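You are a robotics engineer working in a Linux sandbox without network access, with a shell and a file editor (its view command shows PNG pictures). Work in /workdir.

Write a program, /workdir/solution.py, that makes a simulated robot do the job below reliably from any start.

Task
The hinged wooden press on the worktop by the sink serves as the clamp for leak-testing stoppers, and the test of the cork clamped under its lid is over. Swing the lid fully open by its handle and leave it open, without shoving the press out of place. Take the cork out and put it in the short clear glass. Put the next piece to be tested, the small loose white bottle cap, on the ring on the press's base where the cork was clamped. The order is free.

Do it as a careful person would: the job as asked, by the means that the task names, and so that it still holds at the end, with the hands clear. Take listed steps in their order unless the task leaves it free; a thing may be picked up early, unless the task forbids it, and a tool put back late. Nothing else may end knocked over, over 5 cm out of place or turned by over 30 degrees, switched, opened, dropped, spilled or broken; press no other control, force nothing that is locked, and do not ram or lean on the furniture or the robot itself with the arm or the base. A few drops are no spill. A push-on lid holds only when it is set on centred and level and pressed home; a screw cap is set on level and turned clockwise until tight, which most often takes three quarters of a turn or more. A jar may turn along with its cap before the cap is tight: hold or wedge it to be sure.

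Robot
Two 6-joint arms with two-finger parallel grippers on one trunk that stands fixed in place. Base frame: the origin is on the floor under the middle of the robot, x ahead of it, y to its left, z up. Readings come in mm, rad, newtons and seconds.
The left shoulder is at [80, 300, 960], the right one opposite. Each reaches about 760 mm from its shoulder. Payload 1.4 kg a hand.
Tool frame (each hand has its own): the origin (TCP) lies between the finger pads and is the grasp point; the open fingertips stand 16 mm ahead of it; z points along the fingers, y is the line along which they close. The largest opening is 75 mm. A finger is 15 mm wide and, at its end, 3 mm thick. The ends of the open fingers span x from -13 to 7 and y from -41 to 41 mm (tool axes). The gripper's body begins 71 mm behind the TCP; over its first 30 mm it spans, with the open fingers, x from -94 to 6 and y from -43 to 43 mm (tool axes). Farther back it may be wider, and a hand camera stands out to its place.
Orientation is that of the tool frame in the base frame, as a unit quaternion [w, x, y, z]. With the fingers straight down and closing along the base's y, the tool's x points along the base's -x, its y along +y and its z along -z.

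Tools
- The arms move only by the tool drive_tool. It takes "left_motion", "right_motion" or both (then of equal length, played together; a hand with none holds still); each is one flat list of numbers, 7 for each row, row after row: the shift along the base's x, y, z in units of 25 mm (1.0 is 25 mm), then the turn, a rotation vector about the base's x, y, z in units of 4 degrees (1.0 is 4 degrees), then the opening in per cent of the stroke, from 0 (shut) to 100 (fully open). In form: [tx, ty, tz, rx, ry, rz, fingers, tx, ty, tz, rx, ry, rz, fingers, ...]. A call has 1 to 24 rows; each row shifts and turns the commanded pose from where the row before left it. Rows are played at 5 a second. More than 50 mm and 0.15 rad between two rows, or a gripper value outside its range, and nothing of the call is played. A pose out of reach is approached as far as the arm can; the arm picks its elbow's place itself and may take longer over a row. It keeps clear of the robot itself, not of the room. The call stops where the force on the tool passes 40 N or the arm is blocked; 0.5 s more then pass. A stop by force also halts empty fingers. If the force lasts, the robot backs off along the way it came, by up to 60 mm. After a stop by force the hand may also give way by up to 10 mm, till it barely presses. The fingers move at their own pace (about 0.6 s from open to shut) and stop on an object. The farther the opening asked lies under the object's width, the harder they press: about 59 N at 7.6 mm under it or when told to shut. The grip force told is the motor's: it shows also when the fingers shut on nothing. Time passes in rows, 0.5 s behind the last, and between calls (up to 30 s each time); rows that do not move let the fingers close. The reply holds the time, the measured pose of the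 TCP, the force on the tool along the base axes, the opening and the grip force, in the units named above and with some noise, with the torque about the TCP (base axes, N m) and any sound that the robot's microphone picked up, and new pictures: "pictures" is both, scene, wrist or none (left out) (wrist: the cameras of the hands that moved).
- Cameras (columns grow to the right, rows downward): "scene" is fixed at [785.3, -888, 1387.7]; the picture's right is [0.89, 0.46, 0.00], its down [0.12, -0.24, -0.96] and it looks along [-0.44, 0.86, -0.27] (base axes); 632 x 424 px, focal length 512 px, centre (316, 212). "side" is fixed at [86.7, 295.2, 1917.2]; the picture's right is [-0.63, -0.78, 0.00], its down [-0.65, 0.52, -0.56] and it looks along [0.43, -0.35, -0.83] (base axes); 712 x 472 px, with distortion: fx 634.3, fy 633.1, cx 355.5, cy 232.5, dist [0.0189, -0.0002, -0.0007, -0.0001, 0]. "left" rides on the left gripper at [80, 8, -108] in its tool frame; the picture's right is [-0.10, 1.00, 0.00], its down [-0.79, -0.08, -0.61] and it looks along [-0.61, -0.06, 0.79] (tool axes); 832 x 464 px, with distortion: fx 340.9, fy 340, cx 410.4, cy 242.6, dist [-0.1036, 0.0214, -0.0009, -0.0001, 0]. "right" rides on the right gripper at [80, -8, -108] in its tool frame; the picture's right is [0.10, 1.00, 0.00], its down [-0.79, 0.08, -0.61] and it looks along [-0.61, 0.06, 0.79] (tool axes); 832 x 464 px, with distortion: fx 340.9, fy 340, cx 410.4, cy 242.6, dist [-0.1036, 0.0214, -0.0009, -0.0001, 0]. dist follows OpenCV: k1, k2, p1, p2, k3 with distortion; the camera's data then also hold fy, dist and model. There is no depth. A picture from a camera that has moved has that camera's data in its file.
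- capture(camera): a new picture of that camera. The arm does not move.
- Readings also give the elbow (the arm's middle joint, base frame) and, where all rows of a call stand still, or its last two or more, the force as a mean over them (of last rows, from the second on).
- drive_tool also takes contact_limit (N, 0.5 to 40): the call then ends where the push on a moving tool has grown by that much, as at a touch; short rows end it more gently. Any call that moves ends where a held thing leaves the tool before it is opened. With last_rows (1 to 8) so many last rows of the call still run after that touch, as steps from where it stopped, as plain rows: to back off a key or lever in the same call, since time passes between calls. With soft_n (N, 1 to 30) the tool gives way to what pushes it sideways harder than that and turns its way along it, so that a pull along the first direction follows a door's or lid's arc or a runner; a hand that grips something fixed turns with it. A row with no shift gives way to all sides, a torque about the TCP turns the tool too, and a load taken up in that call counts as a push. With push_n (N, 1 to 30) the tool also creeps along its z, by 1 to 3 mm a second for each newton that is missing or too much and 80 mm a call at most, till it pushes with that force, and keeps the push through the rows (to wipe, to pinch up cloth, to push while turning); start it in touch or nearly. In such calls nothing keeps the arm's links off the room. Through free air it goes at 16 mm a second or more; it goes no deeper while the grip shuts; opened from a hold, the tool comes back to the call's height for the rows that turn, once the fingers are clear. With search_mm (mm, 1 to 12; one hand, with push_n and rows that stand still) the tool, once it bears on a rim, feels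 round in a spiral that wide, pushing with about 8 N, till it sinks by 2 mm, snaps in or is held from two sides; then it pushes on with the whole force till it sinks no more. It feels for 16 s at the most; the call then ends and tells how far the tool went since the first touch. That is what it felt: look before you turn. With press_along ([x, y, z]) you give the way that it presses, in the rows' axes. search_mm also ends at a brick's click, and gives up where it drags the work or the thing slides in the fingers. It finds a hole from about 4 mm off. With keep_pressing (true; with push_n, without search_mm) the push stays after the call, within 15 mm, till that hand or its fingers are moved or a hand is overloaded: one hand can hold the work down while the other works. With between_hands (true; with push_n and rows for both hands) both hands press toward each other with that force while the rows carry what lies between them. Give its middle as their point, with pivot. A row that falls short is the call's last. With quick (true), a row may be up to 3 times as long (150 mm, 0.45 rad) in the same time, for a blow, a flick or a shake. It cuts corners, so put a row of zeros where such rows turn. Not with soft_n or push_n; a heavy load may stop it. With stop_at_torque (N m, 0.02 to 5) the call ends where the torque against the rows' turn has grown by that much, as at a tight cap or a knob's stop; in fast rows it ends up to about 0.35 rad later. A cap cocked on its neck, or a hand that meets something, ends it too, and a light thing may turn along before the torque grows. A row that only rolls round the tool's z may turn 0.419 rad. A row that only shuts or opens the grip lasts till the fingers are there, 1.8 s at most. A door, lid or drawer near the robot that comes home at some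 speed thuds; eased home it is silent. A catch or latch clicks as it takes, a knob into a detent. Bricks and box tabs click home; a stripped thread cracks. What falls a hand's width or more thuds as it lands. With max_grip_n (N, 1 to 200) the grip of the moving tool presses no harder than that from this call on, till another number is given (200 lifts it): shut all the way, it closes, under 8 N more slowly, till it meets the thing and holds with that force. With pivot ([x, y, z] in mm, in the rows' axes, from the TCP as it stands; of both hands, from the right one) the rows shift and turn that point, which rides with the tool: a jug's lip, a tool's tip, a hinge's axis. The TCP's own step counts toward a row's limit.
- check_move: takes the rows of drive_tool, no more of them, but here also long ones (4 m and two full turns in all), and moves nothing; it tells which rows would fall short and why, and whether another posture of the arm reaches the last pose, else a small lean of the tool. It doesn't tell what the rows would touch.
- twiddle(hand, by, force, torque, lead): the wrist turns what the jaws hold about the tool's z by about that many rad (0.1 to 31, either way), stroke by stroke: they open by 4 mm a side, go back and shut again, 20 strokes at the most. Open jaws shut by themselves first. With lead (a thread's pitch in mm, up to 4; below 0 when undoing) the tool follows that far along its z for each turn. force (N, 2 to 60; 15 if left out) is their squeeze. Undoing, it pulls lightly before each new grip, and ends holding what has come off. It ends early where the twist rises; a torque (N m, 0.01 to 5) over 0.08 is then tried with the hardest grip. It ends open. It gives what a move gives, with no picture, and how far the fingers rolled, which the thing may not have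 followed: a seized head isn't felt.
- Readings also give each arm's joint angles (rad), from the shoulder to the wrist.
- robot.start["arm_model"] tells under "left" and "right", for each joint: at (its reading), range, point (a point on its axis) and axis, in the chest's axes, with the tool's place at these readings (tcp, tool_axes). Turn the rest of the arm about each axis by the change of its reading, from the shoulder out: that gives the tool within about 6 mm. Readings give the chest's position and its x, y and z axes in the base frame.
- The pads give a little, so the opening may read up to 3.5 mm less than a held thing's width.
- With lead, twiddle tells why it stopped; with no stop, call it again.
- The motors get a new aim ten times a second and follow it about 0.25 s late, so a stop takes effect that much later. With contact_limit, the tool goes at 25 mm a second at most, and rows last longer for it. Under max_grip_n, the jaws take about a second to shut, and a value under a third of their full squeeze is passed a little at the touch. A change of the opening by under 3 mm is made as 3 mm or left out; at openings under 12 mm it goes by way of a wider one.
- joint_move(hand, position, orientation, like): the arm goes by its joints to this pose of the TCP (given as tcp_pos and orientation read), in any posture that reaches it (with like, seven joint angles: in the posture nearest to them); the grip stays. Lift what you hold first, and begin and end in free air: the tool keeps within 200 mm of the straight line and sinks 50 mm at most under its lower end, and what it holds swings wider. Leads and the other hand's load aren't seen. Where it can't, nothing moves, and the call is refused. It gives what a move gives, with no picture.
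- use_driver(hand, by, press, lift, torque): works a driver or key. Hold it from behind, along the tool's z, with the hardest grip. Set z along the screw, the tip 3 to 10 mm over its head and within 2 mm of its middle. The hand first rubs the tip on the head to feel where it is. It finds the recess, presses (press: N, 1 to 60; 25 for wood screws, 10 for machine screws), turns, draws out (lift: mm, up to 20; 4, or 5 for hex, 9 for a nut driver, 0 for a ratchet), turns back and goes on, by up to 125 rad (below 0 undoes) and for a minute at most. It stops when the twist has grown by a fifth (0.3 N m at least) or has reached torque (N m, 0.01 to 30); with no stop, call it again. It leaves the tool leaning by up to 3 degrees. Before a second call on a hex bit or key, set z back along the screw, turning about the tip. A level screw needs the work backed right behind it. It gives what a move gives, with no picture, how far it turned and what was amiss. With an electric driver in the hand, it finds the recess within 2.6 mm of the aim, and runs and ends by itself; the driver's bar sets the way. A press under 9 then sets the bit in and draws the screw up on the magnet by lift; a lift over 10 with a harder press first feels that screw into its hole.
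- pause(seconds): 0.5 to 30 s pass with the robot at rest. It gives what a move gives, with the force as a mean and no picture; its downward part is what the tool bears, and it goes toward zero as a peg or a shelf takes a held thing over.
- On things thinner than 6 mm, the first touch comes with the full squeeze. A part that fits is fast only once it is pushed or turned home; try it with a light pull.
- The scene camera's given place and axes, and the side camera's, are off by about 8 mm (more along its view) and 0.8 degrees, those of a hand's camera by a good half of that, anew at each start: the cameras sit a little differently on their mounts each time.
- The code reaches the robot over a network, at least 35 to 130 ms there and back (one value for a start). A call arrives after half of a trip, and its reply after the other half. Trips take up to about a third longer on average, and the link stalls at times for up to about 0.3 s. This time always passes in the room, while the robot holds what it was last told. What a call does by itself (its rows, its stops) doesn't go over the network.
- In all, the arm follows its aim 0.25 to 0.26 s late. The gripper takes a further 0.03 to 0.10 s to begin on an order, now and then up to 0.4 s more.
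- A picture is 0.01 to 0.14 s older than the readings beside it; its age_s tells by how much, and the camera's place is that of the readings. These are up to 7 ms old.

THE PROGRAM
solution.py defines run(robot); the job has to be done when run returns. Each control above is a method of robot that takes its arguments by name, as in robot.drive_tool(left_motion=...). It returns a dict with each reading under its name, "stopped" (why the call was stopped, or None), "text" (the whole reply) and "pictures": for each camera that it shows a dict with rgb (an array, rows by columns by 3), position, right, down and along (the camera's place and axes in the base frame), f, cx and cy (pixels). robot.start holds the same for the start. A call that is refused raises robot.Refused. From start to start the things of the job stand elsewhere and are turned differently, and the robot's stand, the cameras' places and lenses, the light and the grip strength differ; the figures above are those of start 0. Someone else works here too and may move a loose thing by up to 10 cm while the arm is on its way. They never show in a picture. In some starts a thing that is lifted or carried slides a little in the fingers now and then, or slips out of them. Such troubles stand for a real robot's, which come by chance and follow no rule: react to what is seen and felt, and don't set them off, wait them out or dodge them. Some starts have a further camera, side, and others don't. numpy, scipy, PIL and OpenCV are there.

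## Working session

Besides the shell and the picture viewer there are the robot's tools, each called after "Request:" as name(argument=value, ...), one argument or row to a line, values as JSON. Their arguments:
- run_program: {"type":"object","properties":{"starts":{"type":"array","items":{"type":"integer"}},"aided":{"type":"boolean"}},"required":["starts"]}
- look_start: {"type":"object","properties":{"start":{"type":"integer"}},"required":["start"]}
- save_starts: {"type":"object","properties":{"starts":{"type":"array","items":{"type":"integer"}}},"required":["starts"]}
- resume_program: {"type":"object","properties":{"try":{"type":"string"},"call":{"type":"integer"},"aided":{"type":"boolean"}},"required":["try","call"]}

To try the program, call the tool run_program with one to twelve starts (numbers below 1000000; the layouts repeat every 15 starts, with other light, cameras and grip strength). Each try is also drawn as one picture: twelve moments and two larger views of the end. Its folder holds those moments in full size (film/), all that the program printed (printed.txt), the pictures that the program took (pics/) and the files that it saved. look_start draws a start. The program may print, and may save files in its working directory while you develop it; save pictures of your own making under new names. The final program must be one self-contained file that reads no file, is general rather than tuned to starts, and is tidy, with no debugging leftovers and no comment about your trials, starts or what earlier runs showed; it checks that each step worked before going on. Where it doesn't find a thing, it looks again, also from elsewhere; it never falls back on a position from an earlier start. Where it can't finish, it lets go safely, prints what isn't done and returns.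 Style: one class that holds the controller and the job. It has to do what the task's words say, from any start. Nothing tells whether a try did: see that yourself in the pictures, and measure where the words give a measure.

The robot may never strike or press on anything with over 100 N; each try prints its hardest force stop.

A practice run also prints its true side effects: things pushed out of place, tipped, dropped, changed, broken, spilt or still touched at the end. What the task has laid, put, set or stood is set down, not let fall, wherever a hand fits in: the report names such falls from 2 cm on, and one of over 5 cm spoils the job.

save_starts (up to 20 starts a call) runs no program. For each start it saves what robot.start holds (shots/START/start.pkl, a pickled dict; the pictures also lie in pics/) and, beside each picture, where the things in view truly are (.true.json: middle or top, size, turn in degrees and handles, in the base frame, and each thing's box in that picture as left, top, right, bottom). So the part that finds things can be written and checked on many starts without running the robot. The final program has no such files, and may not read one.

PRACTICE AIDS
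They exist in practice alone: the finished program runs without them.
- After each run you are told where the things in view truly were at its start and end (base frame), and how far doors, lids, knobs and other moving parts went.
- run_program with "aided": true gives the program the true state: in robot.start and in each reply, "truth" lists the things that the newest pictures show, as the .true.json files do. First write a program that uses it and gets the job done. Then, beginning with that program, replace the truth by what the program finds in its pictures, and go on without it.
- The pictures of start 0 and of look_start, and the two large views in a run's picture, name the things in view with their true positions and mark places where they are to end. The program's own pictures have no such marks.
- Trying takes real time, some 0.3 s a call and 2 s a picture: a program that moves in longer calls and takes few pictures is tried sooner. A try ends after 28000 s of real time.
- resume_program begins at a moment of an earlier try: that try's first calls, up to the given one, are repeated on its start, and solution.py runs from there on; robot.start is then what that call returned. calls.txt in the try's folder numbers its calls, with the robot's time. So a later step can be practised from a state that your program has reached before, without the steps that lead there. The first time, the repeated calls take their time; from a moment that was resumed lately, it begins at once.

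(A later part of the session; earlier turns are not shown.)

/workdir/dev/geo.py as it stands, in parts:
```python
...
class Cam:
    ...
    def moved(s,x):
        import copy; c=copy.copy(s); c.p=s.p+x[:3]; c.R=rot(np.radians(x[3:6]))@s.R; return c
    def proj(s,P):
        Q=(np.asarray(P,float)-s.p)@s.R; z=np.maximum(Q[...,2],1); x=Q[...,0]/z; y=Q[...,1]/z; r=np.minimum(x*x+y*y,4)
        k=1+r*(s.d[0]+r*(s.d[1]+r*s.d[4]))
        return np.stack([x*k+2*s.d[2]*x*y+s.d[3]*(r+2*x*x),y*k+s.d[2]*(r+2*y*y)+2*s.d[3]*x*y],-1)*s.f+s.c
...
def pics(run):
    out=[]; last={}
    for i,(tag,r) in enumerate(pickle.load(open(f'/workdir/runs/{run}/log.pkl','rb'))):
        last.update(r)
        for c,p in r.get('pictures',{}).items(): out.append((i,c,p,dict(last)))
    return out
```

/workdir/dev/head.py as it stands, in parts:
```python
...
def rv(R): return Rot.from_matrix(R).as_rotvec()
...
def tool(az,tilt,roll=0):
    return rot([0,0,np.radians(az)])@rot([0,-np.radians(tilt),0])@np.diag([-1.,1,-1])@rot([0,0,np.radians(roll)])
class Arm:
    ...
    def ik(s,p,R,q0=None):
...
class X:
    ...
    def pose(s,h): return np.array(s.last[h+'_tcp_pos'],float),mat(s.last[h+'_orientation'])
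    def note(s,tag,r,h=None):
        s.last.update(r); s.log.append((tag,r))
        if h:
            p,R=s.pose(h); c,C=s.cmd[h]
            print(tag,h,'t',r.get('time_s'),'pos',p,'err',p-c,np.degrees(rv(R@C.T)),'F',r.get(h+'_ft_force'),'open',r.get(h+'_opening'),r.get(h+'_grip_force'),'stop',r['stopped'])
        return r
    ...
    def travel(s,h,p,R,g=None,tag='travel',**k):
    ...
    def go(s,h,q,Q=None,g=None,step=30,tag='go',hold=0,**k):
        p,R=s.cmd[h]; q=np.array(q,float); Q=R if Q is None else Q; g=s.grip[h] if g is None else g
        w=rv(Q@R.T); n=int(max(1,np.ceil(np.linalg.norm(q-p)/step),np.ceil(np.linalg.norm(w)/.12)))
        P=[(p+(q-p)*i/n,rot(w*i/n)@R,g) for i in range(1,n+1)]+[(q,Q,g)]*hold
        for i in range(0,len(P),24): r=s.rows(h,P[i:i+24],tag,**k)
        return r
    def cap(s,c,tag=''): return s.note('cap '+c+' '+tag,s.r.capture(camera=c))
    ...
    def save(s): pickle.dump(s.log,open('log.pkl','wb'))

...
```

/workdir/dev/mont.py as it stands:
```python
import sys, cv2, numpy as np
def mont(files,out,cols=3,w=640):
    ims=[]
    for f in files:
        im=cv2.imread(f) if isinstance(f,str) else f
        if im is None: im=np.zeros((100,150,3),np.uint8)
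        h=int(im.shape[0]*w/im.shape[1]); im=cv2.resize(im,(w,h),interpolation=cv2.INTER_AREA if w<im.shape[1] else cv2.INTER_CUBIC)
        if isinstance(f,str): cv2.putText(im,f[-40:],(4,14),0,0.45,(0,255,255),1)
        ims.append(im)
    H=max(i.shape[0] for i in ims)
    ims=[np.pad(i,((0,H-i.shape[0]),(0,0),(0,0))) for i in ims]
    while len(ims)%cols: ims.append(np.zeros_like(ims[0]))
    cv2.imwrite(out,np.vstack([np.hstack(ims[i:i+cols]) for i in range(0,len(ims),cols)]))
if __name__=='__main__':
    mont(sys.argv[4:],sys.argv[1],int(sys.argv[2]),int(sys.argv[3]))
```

View /workdir/dev/m1.png

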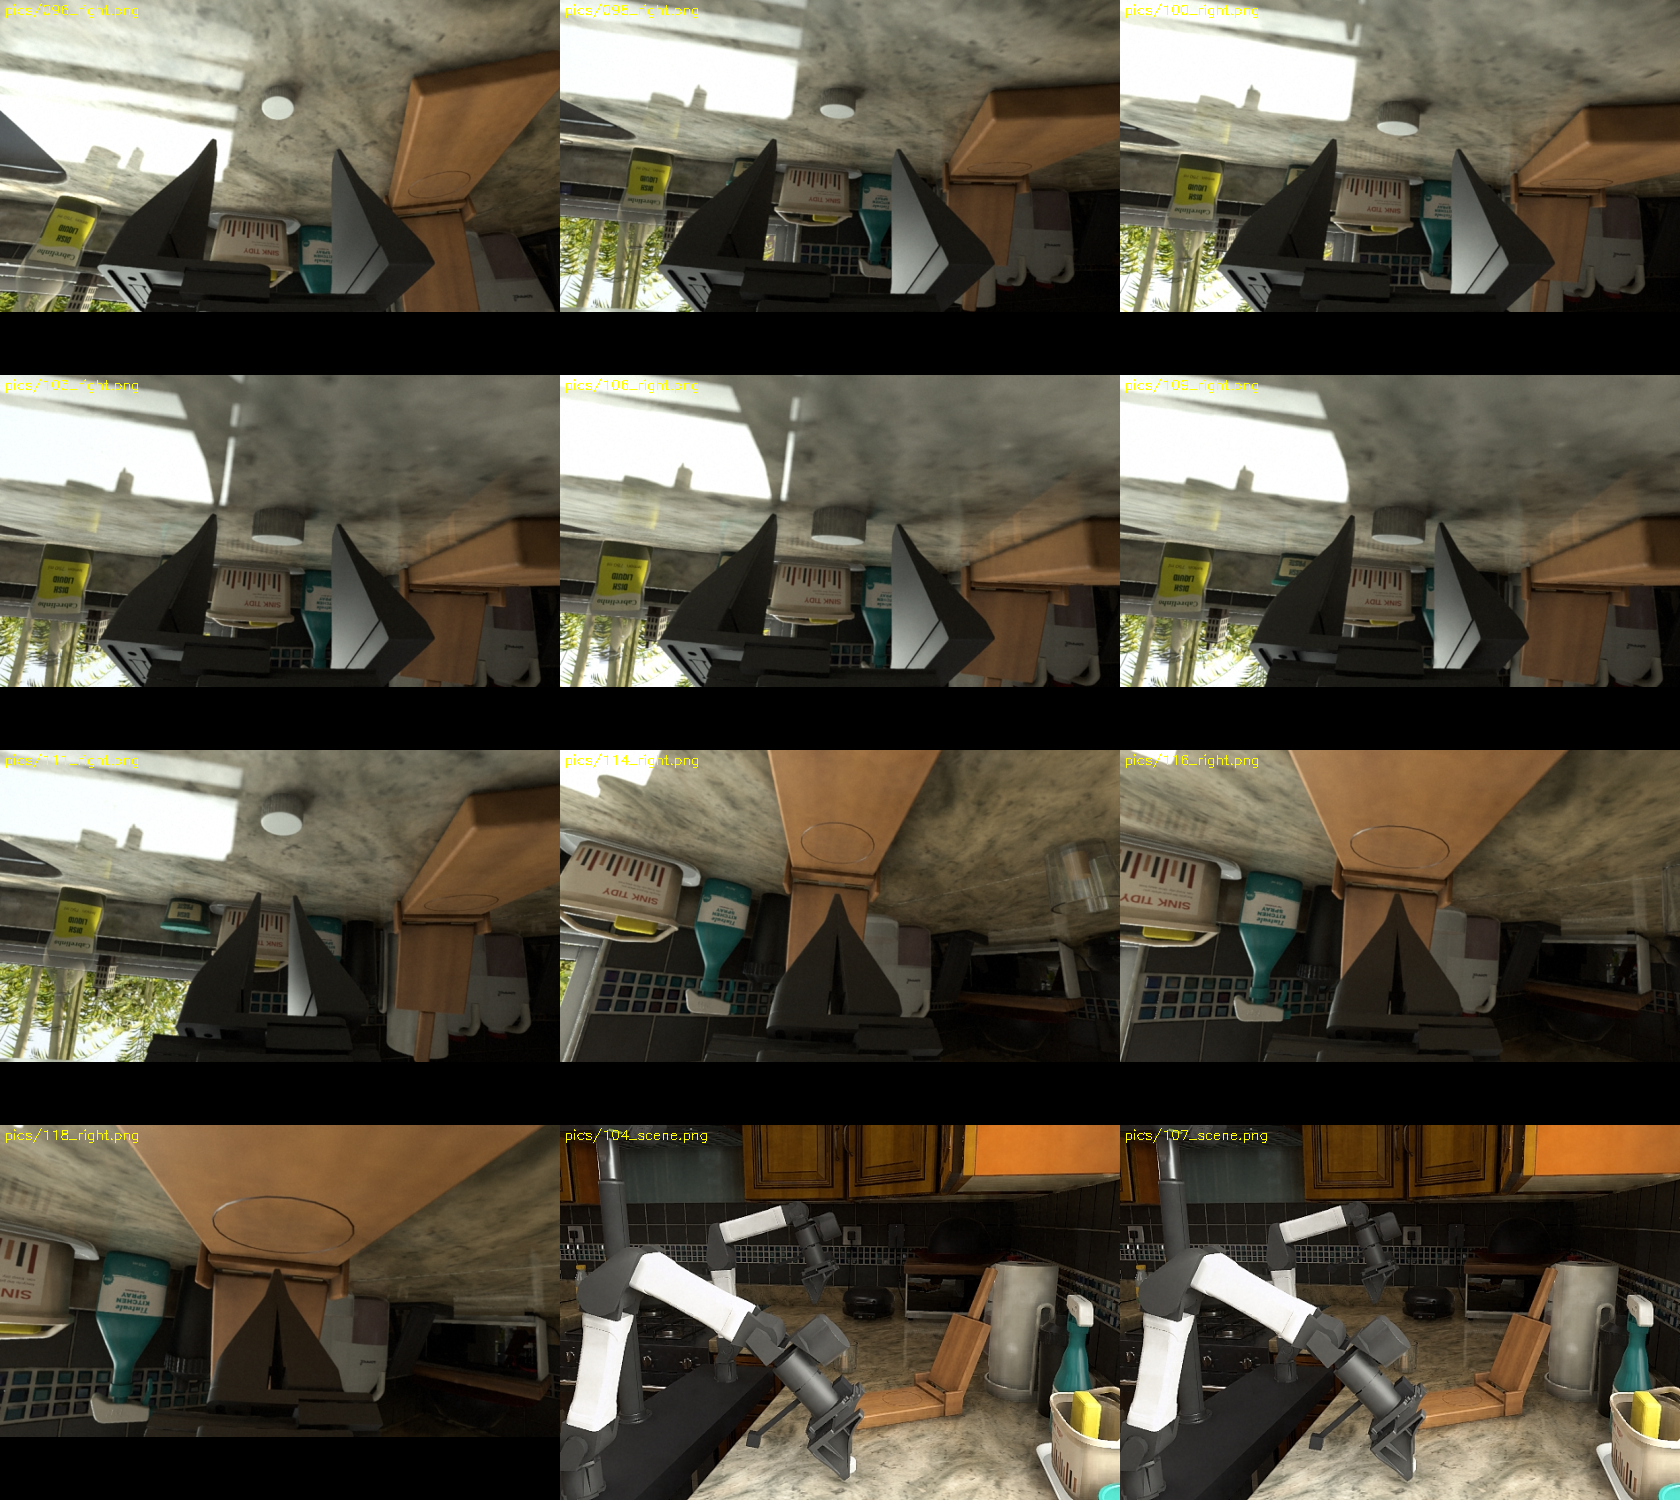

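```bash
cd /workdir/dev; cat > tips.py <<'E'
from geo import *
from mont import mont
def mat(q): return Rot.from_quat([q[1],q[2],q[3],q[0]]).as_matrix()
ims=[]
for k in range(0,12):
    s=pickle.load(open(f'../shots/{k}/start.pkl','rb')); h='left' if k%2 else 'right'
    c=Cam(s['pictures'][h]); p=np.array(s[h+'_tcp_pos']); R=mat(s[h+'_orientation'])
    print(k,h,(c.p-p)@R,c.f,c.c,c.d[:2]*100,c.rgb.shape)
    im=(255*(c.rgb[...,::-1]/255)**.6).astype(np.uint8); im=cv2.resize(im,None,fx=2,fy=2,interpolation=cv2.INTER_CUBIC)
    for y in(-37.5,37.5):
        for x,z in((7,16),(-8,16),(7,0),(7,-30)):
            q=c.proj(p+R@[x,y,z]); cv2.circle(im,tuple(np.int32((q+.5)*2)),2,(0,255,0),-1)
    ims.append(im[330:600,560:1120])
mont(ims,'m1.png',3,560)
E
python3 tips.py
```

```text
0 right [  79.7   -7.5 -107.6] [340.9 340. ] [410.4 242.6] [-10.4   2.1] (464, 832, 3)
1 left [  79.7    7.3 -107.6] [340.9 340. ] [410.4 242.6] [-10.4   2.1] (464, 832, 3)
2 right [  79.9   -7.6 -107.4] [340.9 340. ] [410.4 242.6] [-10.4   2.1] (464, 832, 3)
3 left [  80.3    7.7 -107.6] [340.9 340. ] [410.4 242.6] [-10.4   2.1] (464, 832, 3)
4 right [  79.7   -7.9 -107.4] [340.9 340. ] [410.4 242.6] [-10.4   2.1] (464, 832, 3)
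5 left [  80.1    7.3 -107.6] [340.9 340. ] [410.4 242.6] [-10.4   2.1] (464, 832, 3)
6 right [  79.6   -7.6 -107.2] [340.9 340. ] [410.4 242.6] [-10.4   2.1] (464, 832, 3)
7 left [  79.4    7.4 -107.5] [340.9 340. ] [410.4 242.6] [-10.4   2.1] (464, 832, 3)
8 right [  79.7   -8.  -107.2] [340.9 340. ] [410.4 242.6] [-10.4   2.1] (464, 832, 3)
9 left [  79.4    7.5 -107.3] [340.9 340. ] [410.4 242.6] [-10.4   2.1] (464, 832, 3)
10 right [  80.    -8.  -107.1] [340.9 340. ] [410.4 242.6] [-10.4   2.1] (464, 832, 3)
11 left [  80.2    7.5 -107.4] [340.9 340. ] [410.4 242.6] [-10.4   2.1] (464, 832, 3)
```

View /workdir/dev/m1.png

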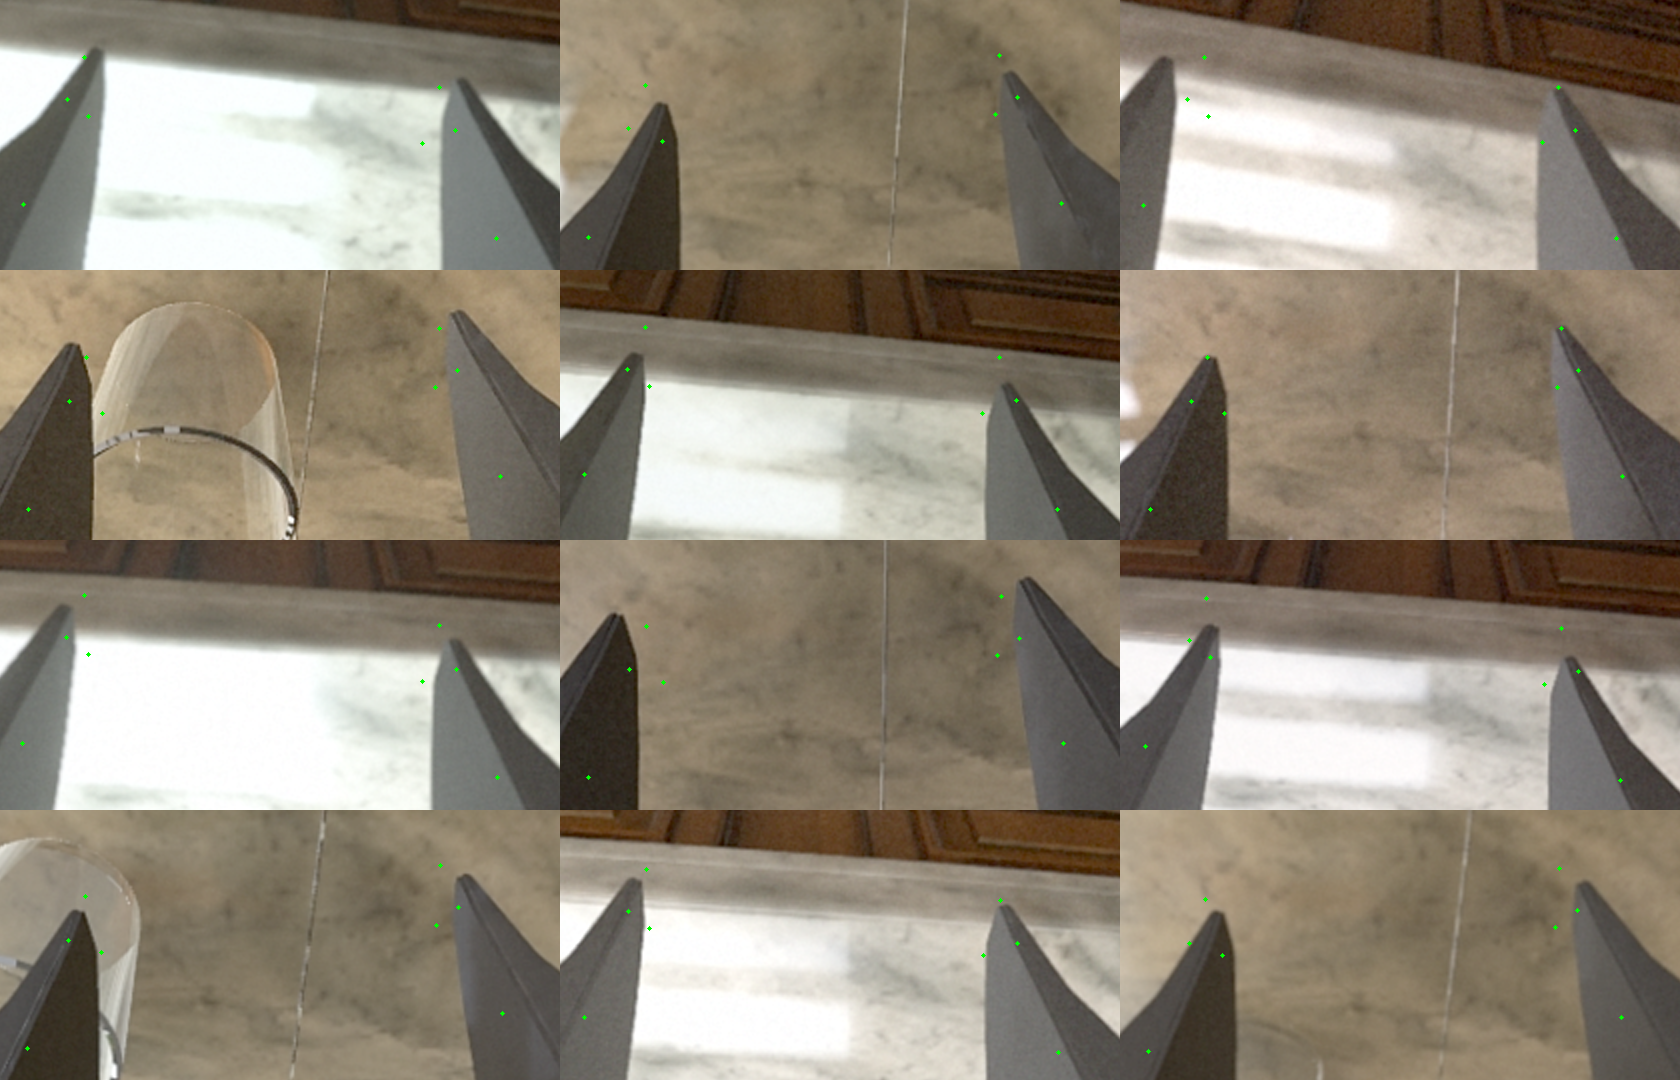

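```bash
cd /workdir/dev; cat > fing.py <<'E'
from geo import *
from mont import mont
from scipy.optimize import least_squares
def mat(q): return Rot.from_quat([q[1],q[2],q[3],q[0]]).as_matrix()
def samp(img,uv): return cv2.remap(img,uv[...,0].astype(np.float32),uv[...,1].astype(np.float32),cv2.INTER_LINEAR,borderMode=cv2.BORDER_REPLICATE)
def toolcam(p,l,h):
    c=Cam(p); R=mat(l[h+'_orientation']); s=1 if h=='left' else -1
    c.R=R.T@c.R; c.p=np.array([79.8,7.65*s,-107.5]); c.o=l[h+'_opening']
    c.L=np.log(cv2.GaussianBlur(c.rgb.astype(np.float32),(0,0),.8)[...,:2].mean(2)+8); return c
G=[]
A=pics('004_start4')
for h in('left','right'): G.append([toolcam(p,l,h) for i,c,p,l in A if c==h and i>0 and (h=='right' or l['left_opening']>30 or i<24)])
for k in range(20):
    s=pickle.load(open(f'../shots/{k}/start.pkl','rb'))
    for h in('left','right'): G.append([toolcam(s['pictures'][h],s,h)])
Z=np.array([15,5,-8,-22,-36,-50,-62.])
inn=np.c_[[-6,-12,-19,-27,-35,-45,-54],np.zeros(7)]; out=np.c_[[5,5,5,4,3,2,1],[3,4.5,7,11,17,24,30]]
def model(z,o,n=4):
    I=np.c_[z[:14].reshape(7,2),Z]; O=np.c_[z[14:28].reshape(7,2),Z]; P=[];T=[];S=[]
    tip=np.array([[z[28],0,16],[z[28],3,16]])
    for s in(-1,1):
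        for Ln,sg in((I,1),(O,-1),(tip,1 if 0 else 0)):
            Q=(Ln+[0,o/2,0])*[1,s,1]
            for a,b in zip(Q,Q[1:]):
                for t in (np.arange(n)+.5)/n: P.append(a+(b-a)*t); T.append(b-a); S.append(s*sg if sg else s)
    return np.array(P),np.array(T),np.array(S)
def match(c,z,W):
    P,T,S=model(z,c.o); q=c.proj(P); t=c.proj(P+T*.01)-q; t/=np.linalg.norm(t,axis=1)[:,None]; n=np.c_[-t[:,1],t[:,0]]*S[:,None]
    n[48:52]=n[100:]=[0,-1]
    s=np.arange(-W-1,W+1.01,.25); pr=samp(c.L,q[:,None]+n[:,None]*s[None,:,None]); g=pr[:,8:]-pr[:,:-8]
    j=g.argmax(1); return (g.max(1)>.15)&(j>0)&(j<g.shape[1]-1),q+n*s[4:-4][j][:,None],n
z0=np.r_[inn.ravel(),out.ravel(),5]; z=z0.copy(); X=np.zeros((len(G),6)); sig=np.array([3,3,3,.3,.3,.3])
for W in(16,12,8,6,4,3,2,2):
    M=[[match(c.moved(x),z,W) for c in g] for g,x in zip(G,X)]
    def res(v):
        z=v[:29]; r=[];cache={}
        for k,g in enumerate(G):
            for c,(ok,m,n) in zip(g,M[k]):
                if c.o not in cache: cache[c.o]=model(z,c.o)[0]
                r.append(((c.moved(v[29+6*k:35+6*k]).proj(cache[c.o][ok])-m[ok])*n[ok]).sum(1))
        return np.concatenate(r)
    grp=np.concatenate([np.full(ok.sum(),k) for k,mm in enumerate(M) for ok,m,n in mm])
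    v=np.r_[z,X.ravel()]
    for it in range(3):
        r=res(v); J=np.zeros((len(r),len(v)))
        for j in range(29): d=v.copy(); d[j]+=.01; J[:,j]=(res(d)-r)/.01
        for j in range(6): d=v.copy(); d[29+j::6]+=.01; J[np.arange(len(r)),29+6*grp+j]=(res(d)-r)/.01
        w=1/(1+(r/(W/4))**2)/(W/2)**2; pr=np.r_[np.full(29,1/8**2),np.tile(1/sig**2,len(G))]; v0=np.r_[z0,X.ravel()*0]
        v=v-np.linalg.solve(J.T@(J*w[:,None])+np.diag(pr),J.T@(w*r)+pr*(v-v0))
    z=v[:29]; X=v[29:].reshape(-1,6); print(W,np.median(np.abs(res(v))),len(r))
print(np.c_[z[:14].reshape(7,2),z[14:28].reshape(7,2),Z],z[28]); print(X.mean(0),X.std(0)); print(X[:2],X[10:12])
ims=[]
for k,j in((0,0),(1,0),(1,8),(3,0)):
    c=G[k][j].moved(X[k]); im=(255*(c.rgb[...,::-1]/255)**.5).astype(np.uint8)
    for q in c.proj(model(z,c.o)[0]): cv2.circle(im,tuple(np.int32(q+.5)),1,(0,255,0),-1)
    ims.append(im[150:,100:730])
mont(ims,'m1.png',2,700)
E
time python3 fing.py
```

```text
16 1.1436578535787216 5081
12 0.6875599933949349 5168
8 0.5044557269727366 5084
6 0.41803937970133587 5060
4 0.3488765369699614 4974
3 0.2900487617005584 4847
2 0.24312123708710182 4603
2 0.24970822086461092 4559
[[ -8.9   0.6   5.4   2.9  15. ]
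 [-17.    0.4   5.2   4.7   5. ]
 [-27.9   0.9   4.5   7.5  -8. ]
 [-41.7   2.    5.7  11.8 -22. ]
 [-52.9   2.5   5.   18.5 -36. ]
 [-50.1  -1.2   6.9  22.1 -50. ]
 [-49.7  -0.4   8.2  22.7 -62. ]] 5.532946978894736
[ 0.1  0.2  0.8 -0.2  0.   0.1] [3.8 2.3 4.  0.2 0.1 0.1]
[[ 1.7  1.6  1.3 -0.3  0.3  0.3]
 [ 2.1 -0.7  4.1 -0.1  0.2 -0.1]] [[ 2.1  1.3  1.9 -0.4  0.   0.2]
 [ 2.3 -0.7  4.3 -0.1  0.  -0. ]]
real	0m5.736s
user	0m8.183s
sys	0m0.260s
```

View /workdir/dev/m1.png

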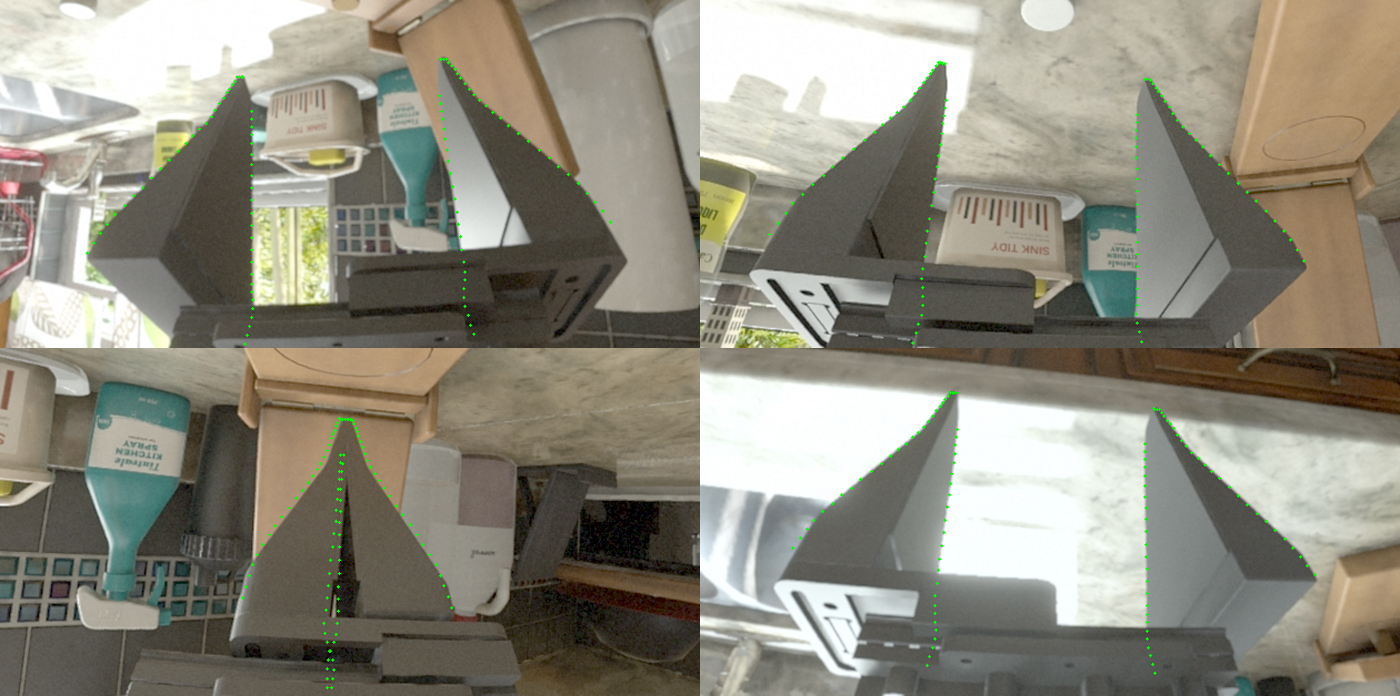

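```bash
cd /workdir/dev; python3 - <<'E'
from kin import *
st=pickle.load(open('/workdir/shots/0/start.pkl','rb'))
A=Arm(st,'left')
print('z\\r',list(range(200,660,50)))
for z in range(940,1330,40):
    row=[]
    for r in range(200,660,50):
        t=next((t for t in range(-20,100,3) if A.ik(np.array([60+r,300,z]),tool(0,t))[1]<.5),None); row.append(t)
    print(z,row)
E
cd /workdir; cat dev/head.py > solution.py; cat >> solution.py <<'E'
def run(robot):
    x=X(robot)
    try:
        x.travel('right',[330,-330,1100],tool(0,20))
        x.travel('right',[600,-330,1040],tool(-3,70))
        for z in range(1010,935,-8):
            r=x.go('right',[600,-330,z]); p,R=x.pose('right'); print('     cam',p+R@[80,-8,-108])
            if r['stopped']: break
        x.cap('scene'); x.cap('right')
        x.go('right',[600,-330,1060])
        for tgt,R in(([560,-150,1000],tool(17,45)),([590,-140,975],tool(17,45)),([585,-135,975],tool(17,45)),([585,-140,990],tool(17,45)),([440,-300,990],tool(0,25)),([440,-300,965],tool(0,25))):
            tgt=np.array(tgt,float); x.go('right',tgt,R)
            for i in range(4):
                p,Q=x.pose('right'); c,C=x.cmd['right']; print('   miss',p-tgt,np.degrees(rv(Q@R.T)),'dq',1000*(x.q('right')-x.arm['right'].ik(c,C,x.q('right'))[0]))
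                x.go('right',c+tgt-p,R@Q.T@C,tag='fix')
            x.note('pause',robot.pause(seconds=2),'right')
    finally: x.save()
E
```

```text
z\r [200, 250, 300, 350, 400, 450, 500, 550, 600, 650]
940 [-20, -20, -17, -11, -2, 4, 16, 25, 37, 49]
980 [-17, -14, -8, -2, 4, 10, 19, 31, 40, 52]
1020 [-2, -2, 1, 4, 10, 16, 25, 34, 46, 55]
1060 [10, 7, 10, 13, 16, 22, 31, 40, 49, 61]
1100 [19, 19, 19, 19, 25, 31, 37, 46, 55, 67]
1140 [31, 28, 28, 28, 31, 37, 46, 52, 61, 73]
1180 [40, 37, 34, 37, 40, 46, 52, 61, 67, 79]
1220 [46, 43, 43, 46, 49, 55, 61, 67, 76, 85]
1260 [55, 52, 52, 52, 58, 61, 67, 76, 82, 91]
1300 [64, 61, 61, 61, 67, 70, 76, 82, 91, None]
```

Request:
run_program(
  starts=[5],
  aided=true,
)

```text
start 5: the program ran to its end; ended at 56 s after 51 calls; force stops 0; side effects: none; picture: runs/005_start5/film.png
truly, at the start (base frame, mm): plantain press lid middle [591.0, 6.0, 994.0], turned to 14.5 degrees (shut 0.0, open 112.0); bottle cork middle [597.0, 10.0, 963.0], turned -90.0 degrees; rum glass middle [491.0, 206.0, 958.0], turned -81.0 degrees; lid middle [520.0, -250.0, 928.0], turned -90.0 degrees; ring on the plantain press top [597.0, 10.0, 948.0], turned 120.0 degrees; cutlery cupboard left drawer middle [519.0, 230.0, 765.0], slid to 0.0 (shut 0.0, open 420.0); plantain press middle [562.0, -11.0, 948.0], turned -60.0 degrees
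truly, at the end (base frame, mm): plantain press lid middle [591.0, 6.0, 994.0], turned to 14.5 degrees (shut 0.0, open 112.0); bottle cork middle [597.0, 10.0, 963.0], turned -90.0 degrees; rum glass middle [491.0, 206.0, 958.0], turned -81.0 degrees; lid middle [520.0, -250.0, 928.0], turned -90.0 degrees; ring on the plantain press top [597.0, 10.0, 948.0], turned 120.0 degrees; cutlery cupboard right drawer middle [519.0, -214.0, 765.0], slid to 0.0 (shut 0.0, open 420.0); plantain press middle [562.0, -11.0, 948.0], turned -60.0 degrees; cutlery cupboard left drawer middle [519.0, 230.0, 765.0], slid to 0.0 (shut 0.0, open 420.0)
truly, parts that move: plantain press lid turns from 0 (shut) to 112 (open) degrees: 14.5 at the start, 14.5 to 14.5 on the way, 14.5 at the end; cutlery cupboard left drawer slides from 0 (shut) to 420 (open) mm: 0 at the start, 0 to 0 on the way, 0 at the end; cutlery cupboard right drawer slides from 0 (shut) to 420 (open) mm: 0 at the start, 0 to 0 on the way, 0 at the end; spray bottle trigger turns from 0 (shut) to 20 (open) degrees: -0 at the start, -0 to -0 on the way, -0 at the end
] [-0.3  0.3 -0.1] F [0.3, -0.4, 0.3] open 75.0 0.2 stop None
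   miss [0.4 0.2 0.1] [-0.1  0.1  0. ] dq [ 4.1  9.4 -2.9 -2.3  6.2  1.2]
fix right t 39.0 pos [ 585.4 -139.9  990.3] err [ 1.4  1.  -3.6] [-0.3  0.2 -0.1] F [7.3, 2.4, 2.2] open 75.0 0.1 stop None
pause right t 41.6 pos [ 585.3 -140.   990.2] err [ 1.3  0.9 -3.7] [-0.4  0.3 -0.1] F [3.6, 2.7, 1.1] open 75.0 0.0 stop None
go right t 43.8 pos [ 443.2 -296.5  987.1] err [ 3.2  3.5 -2.9] [-0.1 -0.3 -0. ] F [3.4, 0.6, 2.1] open 75.0 0.0 stop None
   miss [ 3.2  3.5 -2.9] [-0.1 -0.3 -0. ] dq [ 12.6   6.8   4.5 -18.5   9.4   9.4]
fix right t 44.6 pos [ 438.8 -300.8  987.3] err [ 2.   2.7 -5.6] [-0.4  0.2 -0.2] F [4.1, 1.3, 1.7] open 75.0 0.0 stop None
   miss [-1.2 -0.8 -2.7] [-0.3  0.5 -0.2] dq [ 11.6  10.9   8.7 -15.1  14.   12.1]
fix right t 45.4 pos [ 436.4 -301.6  988.3] err [-1.6  1.1 -7.3] [-0.3  1.1 -0.2] F [0.4, 0.7, -2.8] open 75.0 0.1 stop None
   miss [-3.6 -1.6 -1.7] [0.1 0.9 0. ] dq [ 7.3 10.1 11.5 -2.2  9.6  6.2]
fix right t 46.1 pos [ 439.1 -300.2  992.2] err [-2.5  0.9 -5.1] [-0.2  1.1 -0.1] F [2.2, 0.7, -0.7] open 75.0 0.0 stop None
   miss [-0.9 -0.2  2.2] [0.1 0.  0.1] dq [4.7 5.1 9.4 3.3 5.4 3.6]
fix right t 46.9 pos [ 440.9 -300.5  992.3] err [-1.6  0.4 -2.8] [-0.1  0.7  0.1] F [1.0, 0.1, -0.5] open 75.0 0.0 stop None
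pause right t 49.5 pos [ 440.8 -300.5  992.4] err [-1.7  0.4 -2.7] [-0.1  0.6  0.1] F [2.1, 0.1, 0.0] open 75.0 0.1 stop None
go right t 50.4 pos [ 441.2 -299.8  969. ] err [1.2 0.2 4. ] [-0.  -0.5  0.1] F [0.7, 0.7, 2.2] open 75.0 0.0 stop None
   miss [1.2 0.2 4. ] [-0.  -0.5  0.1] dq [ 0.6 -5.4 -7.1  4.2 -1.6 -2.6]
fix right t 51.2 pos [ 439.1 -300.5  964.2] err [ 0.3 -0.3  3.2] [-0.  -0.5  0.2] F [0.9, -0.2, 3.4] open 75.0 0.0 stop None
   miss [-0.9 -0.5 -0.8] [-0.   0.   0.1] dq [-0.8 -7.4 -2.8  1.5 -1.8 -4. ]
fix right t 52.0 pos [ 439.2 -300.1  962.8] err [-0.5 -0.4  1. ] [ 0.1 -0.2  0. ] F [-3.2, 0.7, -1.2] open 75.0 0.2 stop None
   miss [-0.8 -0.1 -2.2] [ 0.2  0.3 -0.2] dq [-2.2 -5.9  3.2 -1.2 -2.7 -2.2]
fix right t 52.8 pos [ 439.5 -300.2  963.3] err [-1.  -0.6 -0.7] [-0.1  0.1 -0.1] F [-4.3, 0.5, -1.7] open 75.0 0.1 stop None
   miss [-0.5 -0.2 -1.7] [-0.2  0.3 -0.2] dq [ 0.5 -1.8  7.2 -1.3  0.6  0.9]
fix right t 53.6 pos [ 440.8 -299.7  964.8] err [-0.2 -0.3 -0.9] [-0.2  0.1 -0. ] F [-4.5, -0.5, -2.2] open 75.0 0.0 stop None
pause right t 56.2 pos [ 440.8 -300.   964.9] err [-0.2 -0.6 -0.8] [-0.2  0.1  0.1] F [-1.8, -0.6, -0.4] open 75.0 0.1 stop None
```

```bash
cd /workdir/runs/005_start5; grep -v '^fix' printed.txt | sed -e 's/ open .*stop/ /' | cut -c1-140
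```

```text
travel right t 1.8 pos [ 325.7 -333.1 1096. ] err [-4.3 -3.1 -4. ] [-0.3  1.1 -0.1] F [2.3, -1.7, 0.1]  None
travel right t 4.6 pos [ 598.3 -331.8 1046.6] err [-1.7 -1.8  6.6] [-0.3 -0.4  0.2] F [0.3, 0.4, 2.6]  None
go right t 5.5 pos [ 601.2 -331.8 1016.6] err [ 1.2 -1.8  6.6] [-0.3 -0.2  0. ] F [3.6, 0.7, 2.0]  None
     cam [ 472.2 -333.3  977.9]
go right t 6.2 pos [ 600.8 -331.  1009.8] err [ 0.8 -1.   7.8] [-0.3 -0.4  0.2] F [0.9, -1.6, 3.3]  None
     cam [ 472.  -332.8  970.8]
go right t 7.0 pos [ 600.6 -331.5 1000.2] err [ 0.6 -1.5  6.2] [-0.3 -0.2  0.2] F [0.7, -0.5, 1.0]  None
     cam [ 471.6 -333.3  961.5]
go right t 7.8 pos [ 600.9 -331.1  992.6] err [ 0.9 -1.1  6.6] [-0.3 -0.2  0.2] F [-0.3, -0.6, 3.0]  None
     cam [ 471.9 -332.9  953.9]
go right t 8.5 pos [ 601.4 -331.4  985.2] err [ 1.4 -1.4  7.2] [-0.3 -0.2  0.2] F [0.2, -0.5, 2.1]  None
     cam [ 472.4 -333.2  946.5]
go right t 9.3 pos [ 600.8 -331.3  976. ] err [ 0.8 -1.3  6. ] [-0.3 -0.2  0.2] F [0.1, -0.2, 1.4]  None
     cam [ 471.8 -333.1  937.3]
go right t 10.1 pos [ 601.3 -331.2  975.3] err [ 1.3 -1.2 13.3] [-0.3 -0.5  0.2] F [-2.1, -0.2, 6.7]  None
     cam [ 472.6 -333.   935.9]
go right t 10.8 pos [ 601.  -331.4  975.8] err [ 1.  -1.4 21.8] [-0.4 -0.8  0.1] F [-0.3, -1.1, 11.9]  None
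     cam [ 472.4 -333.1  935.8]
go right t 11.7 pos [ 600.4 -331.4  977.3] err [ 0.4 -1.4 31.3] [-0.5 -1.6 -0.1] F [-2.2, -0.4, 15.1]  None
     cam [ 472.4 -332.7  935.5]
go right t 12.4 pos [ 600.3 -332.1  978.2] err [ 0.3 -2.1 40.2] [-0.6 -2.1 -0.4] F [-6.6, 0.9, 19.9]  None
     cam [ 472.7 -332.8  935.3]
go right t 14.2 pos [ 598.9 -331.6 1051.2] err [-1.1 -1.6 -8.8] [-0.4  0.9 -0.2] F [-1.0, -0.7, -3.7]  None
go right t 16.1 pos [ 559.8 -153.6 1000.5] err [-0.2 -3.6  0.5] [-0.2 -0.6 -0.1] F [-2.3, -1.3, -0.5]  None
   miss [-0.2 -3.6  0.5] [-0.2 -0.6 -0.1] dq [ -3.9 -12.   20.5 -17.7   5.   -5.3]
   miss [ 0.6 -0.3  0. ] [ 0.  -0.2 -0.2] dq [ -5.2 -11.8  24.7 -22.9   4.6  -5.8]
   miss [-0.2  0.4  1. ] [-0.1  0.3  0. ] dq [-4.6 -9.4 11.4 -9.3  4.8 -3.9]
   miss [-0.2  0.4  1. ] [-0.1  0.3  0. ] dq [-3.4 -5.  -2.   5.2  5.8 -3.7]
pause right t 21.8 pos [ 560.5 -149.1  998.6] err [ 0.5 -2.2  1.1] [-0.3 -0.1 -0.4] F [1.6, 0.9, 0.9]  None
go right t 22.7 pos [ 585.  -141.7  974. ] err [-5.  -1.7 -1. ] [-0.2  0.4 -0.2] F [-7.3, -2.2, -2.2]  None
   miss [-5.  -1.7 -1. ] [-0.2  0.4 -0.2] dq [  0.9 -14.   22.3   0.5   1.4   1.2]
   miss [0.9 0.6 2.5] [-0.  -0.5  0. ] dq [  1.5 -18.2  25.1  -4.8   5.2   1.2]
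   miss [2.3 0.1 1.6] [ 0.  -0.4 -0.1] dq [  2.9 -13.2  11.4  -4.5   7.6   2.1]
   miss [0.7 0.3 0.4] [0.  0.2 0.3] dq [ 0.5 -8.4  2.9  2.4  4.5 -0.4]
pause right t 28.4 pos [ 591.3 -139.4  974.5] err [ 0.2 -0.1  3. ] [-0.1 -0.4  0.1] F [2.0, 0.4, 2.0]  None
go right t 29.1 pos [ 587.2 -137.   969.9] err [ 2.2 -2.  -5.1] [-0.2  0.7  0.3] F [5.5, 1.1, -0.1]  None
   miss [ 2.2 -2.  -5.1] [-0.2  0.7  0.3] dq [ -5.4  17.5 -14.3   6.5  -7.9  -8.3]
   miss [-1.6  1.8 -1.9] [-0.   0.1 -0.1] dq [-1.2 15.9 -2.6  2.2 -2.8 -1.8]
   miss [-1.9  0.8 -2.3] [-0.1  0.3 -0.2] dq [ 2.  12.7  9.2 -3.1  2.2  0.5]
   miss [1.1 0.  2.3] [ 0.3 -0.4 -0.1] dq [  1.9   9.    8.8 -10.1   1.6   2.5]
pause right t 35.1 pos [ 584.5 -135.7  977.4] err [-0.7 -0.1 -4.6] [ 0.   0.6 -0.2] F [-1.1, 0.2, -2.2]  None
go right t 35.9 pos [ 584.9 -139.9  985.7] err [-0.1  0.1 -4.3] [-0.   0.2 -0.2] F [1.4, 1.5, -1.1]  None
   miss [-0.1  0.1 -4.3] [-0.   0.2 -0.2] dq [ 1.8  2.6 10.1 -9.8  3.2  4. ]
   miss [0.5 0.1 0.1] [-0.1 -0.1  0. ] dq [ 2.5  5.   5.5 -6.9  3.7  2.4]
   miss [0.2 0.5 0.2] [-0.1  0.1  0. ] dq [ 2.8  6.7  2.6 -6.4  6.7  3.4]
   miss [0.4 0.2 0.1] [-0.1  0.1  0. ] dq [ 4.1  9.4 -2.9 -2.3  6.2  1.2]
pause right t 41.6 pos [ 585.3 -140.   990.2] err [ 1.3  0.9 -3.7] [-0.4  0.3 -0.1] F [3.6, 2.7, 1.1]  None
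go right t 43.8 pos [ 443.2 -296.5  987.1] err [ 3.2  3.5 -2.9] [-0.1 -0.3 -0. ] F [3.4, 0.6, 2.1]  None
   miss [ 3.2  3.5 -2.9] [-0.1 -0.3 -0. ] dq [ 12.6   6.8   4.5 -18.5   9.4   9.4]
   miss [-1.2 -0.8 -2.7] [-0.3  0.5 -0.2] dq [ 11.6  10.9   8.7 -15.1  14.   12.1]
   miss [-3.6 -1.6 -1.7] [0.1 0.9 0. ] dq [ 7.3 10.1 11.5 -2.2  9.6  6.2]
   miss [-0.9 -0.2  2.2] [0.1 0.  0.1] dq [4.7 5.1 9.4 3.3 5.4 3.6]
pause right t 49.5 pos [ 440.8 -300.5  992.4] err [-1.7  0.4 -2.7] [-0.1  0.6  0.1] F [2.1, 0.1, 0.0]  None
go right t 50.4 pos [ 441.2 -299.8  969. ] err [1.2 0.2 4. ] [-0.  -0.5  0.1] F [0.7, 0.7, 2.2]  None
   miss [1.2 0.2 4. ] [-0.  -0.5  0.1] dq [ 0.6 -5.4 -7.1  4.2 -1.6 -2.6]
   miss [-0.9 -0.5 -0.8] [-0.   0.   0.1] dq [-0.8 -7.4 -2.8  1.5 -1.8 -4. ]
   miss [-0.8 -0.1 -2.2] [ 0.2  0.3 -0.2] dq [-2.2 -5.9  3.2 -1.2 -2.7 -2.2]
   miss [-0.5 -0.2 -1.7] [-0.2  0.3 -0.2] dq [ 0.5 -1.8  7.2 -1.3  0.6  0.9]
pause right t 56.2 pos [ 440.8 -300.   964.9] err [-0.2 -0.6 -0.8] [-0.2  0.1  0.1] F [-1.8, -0.6, -0.4]  None
```

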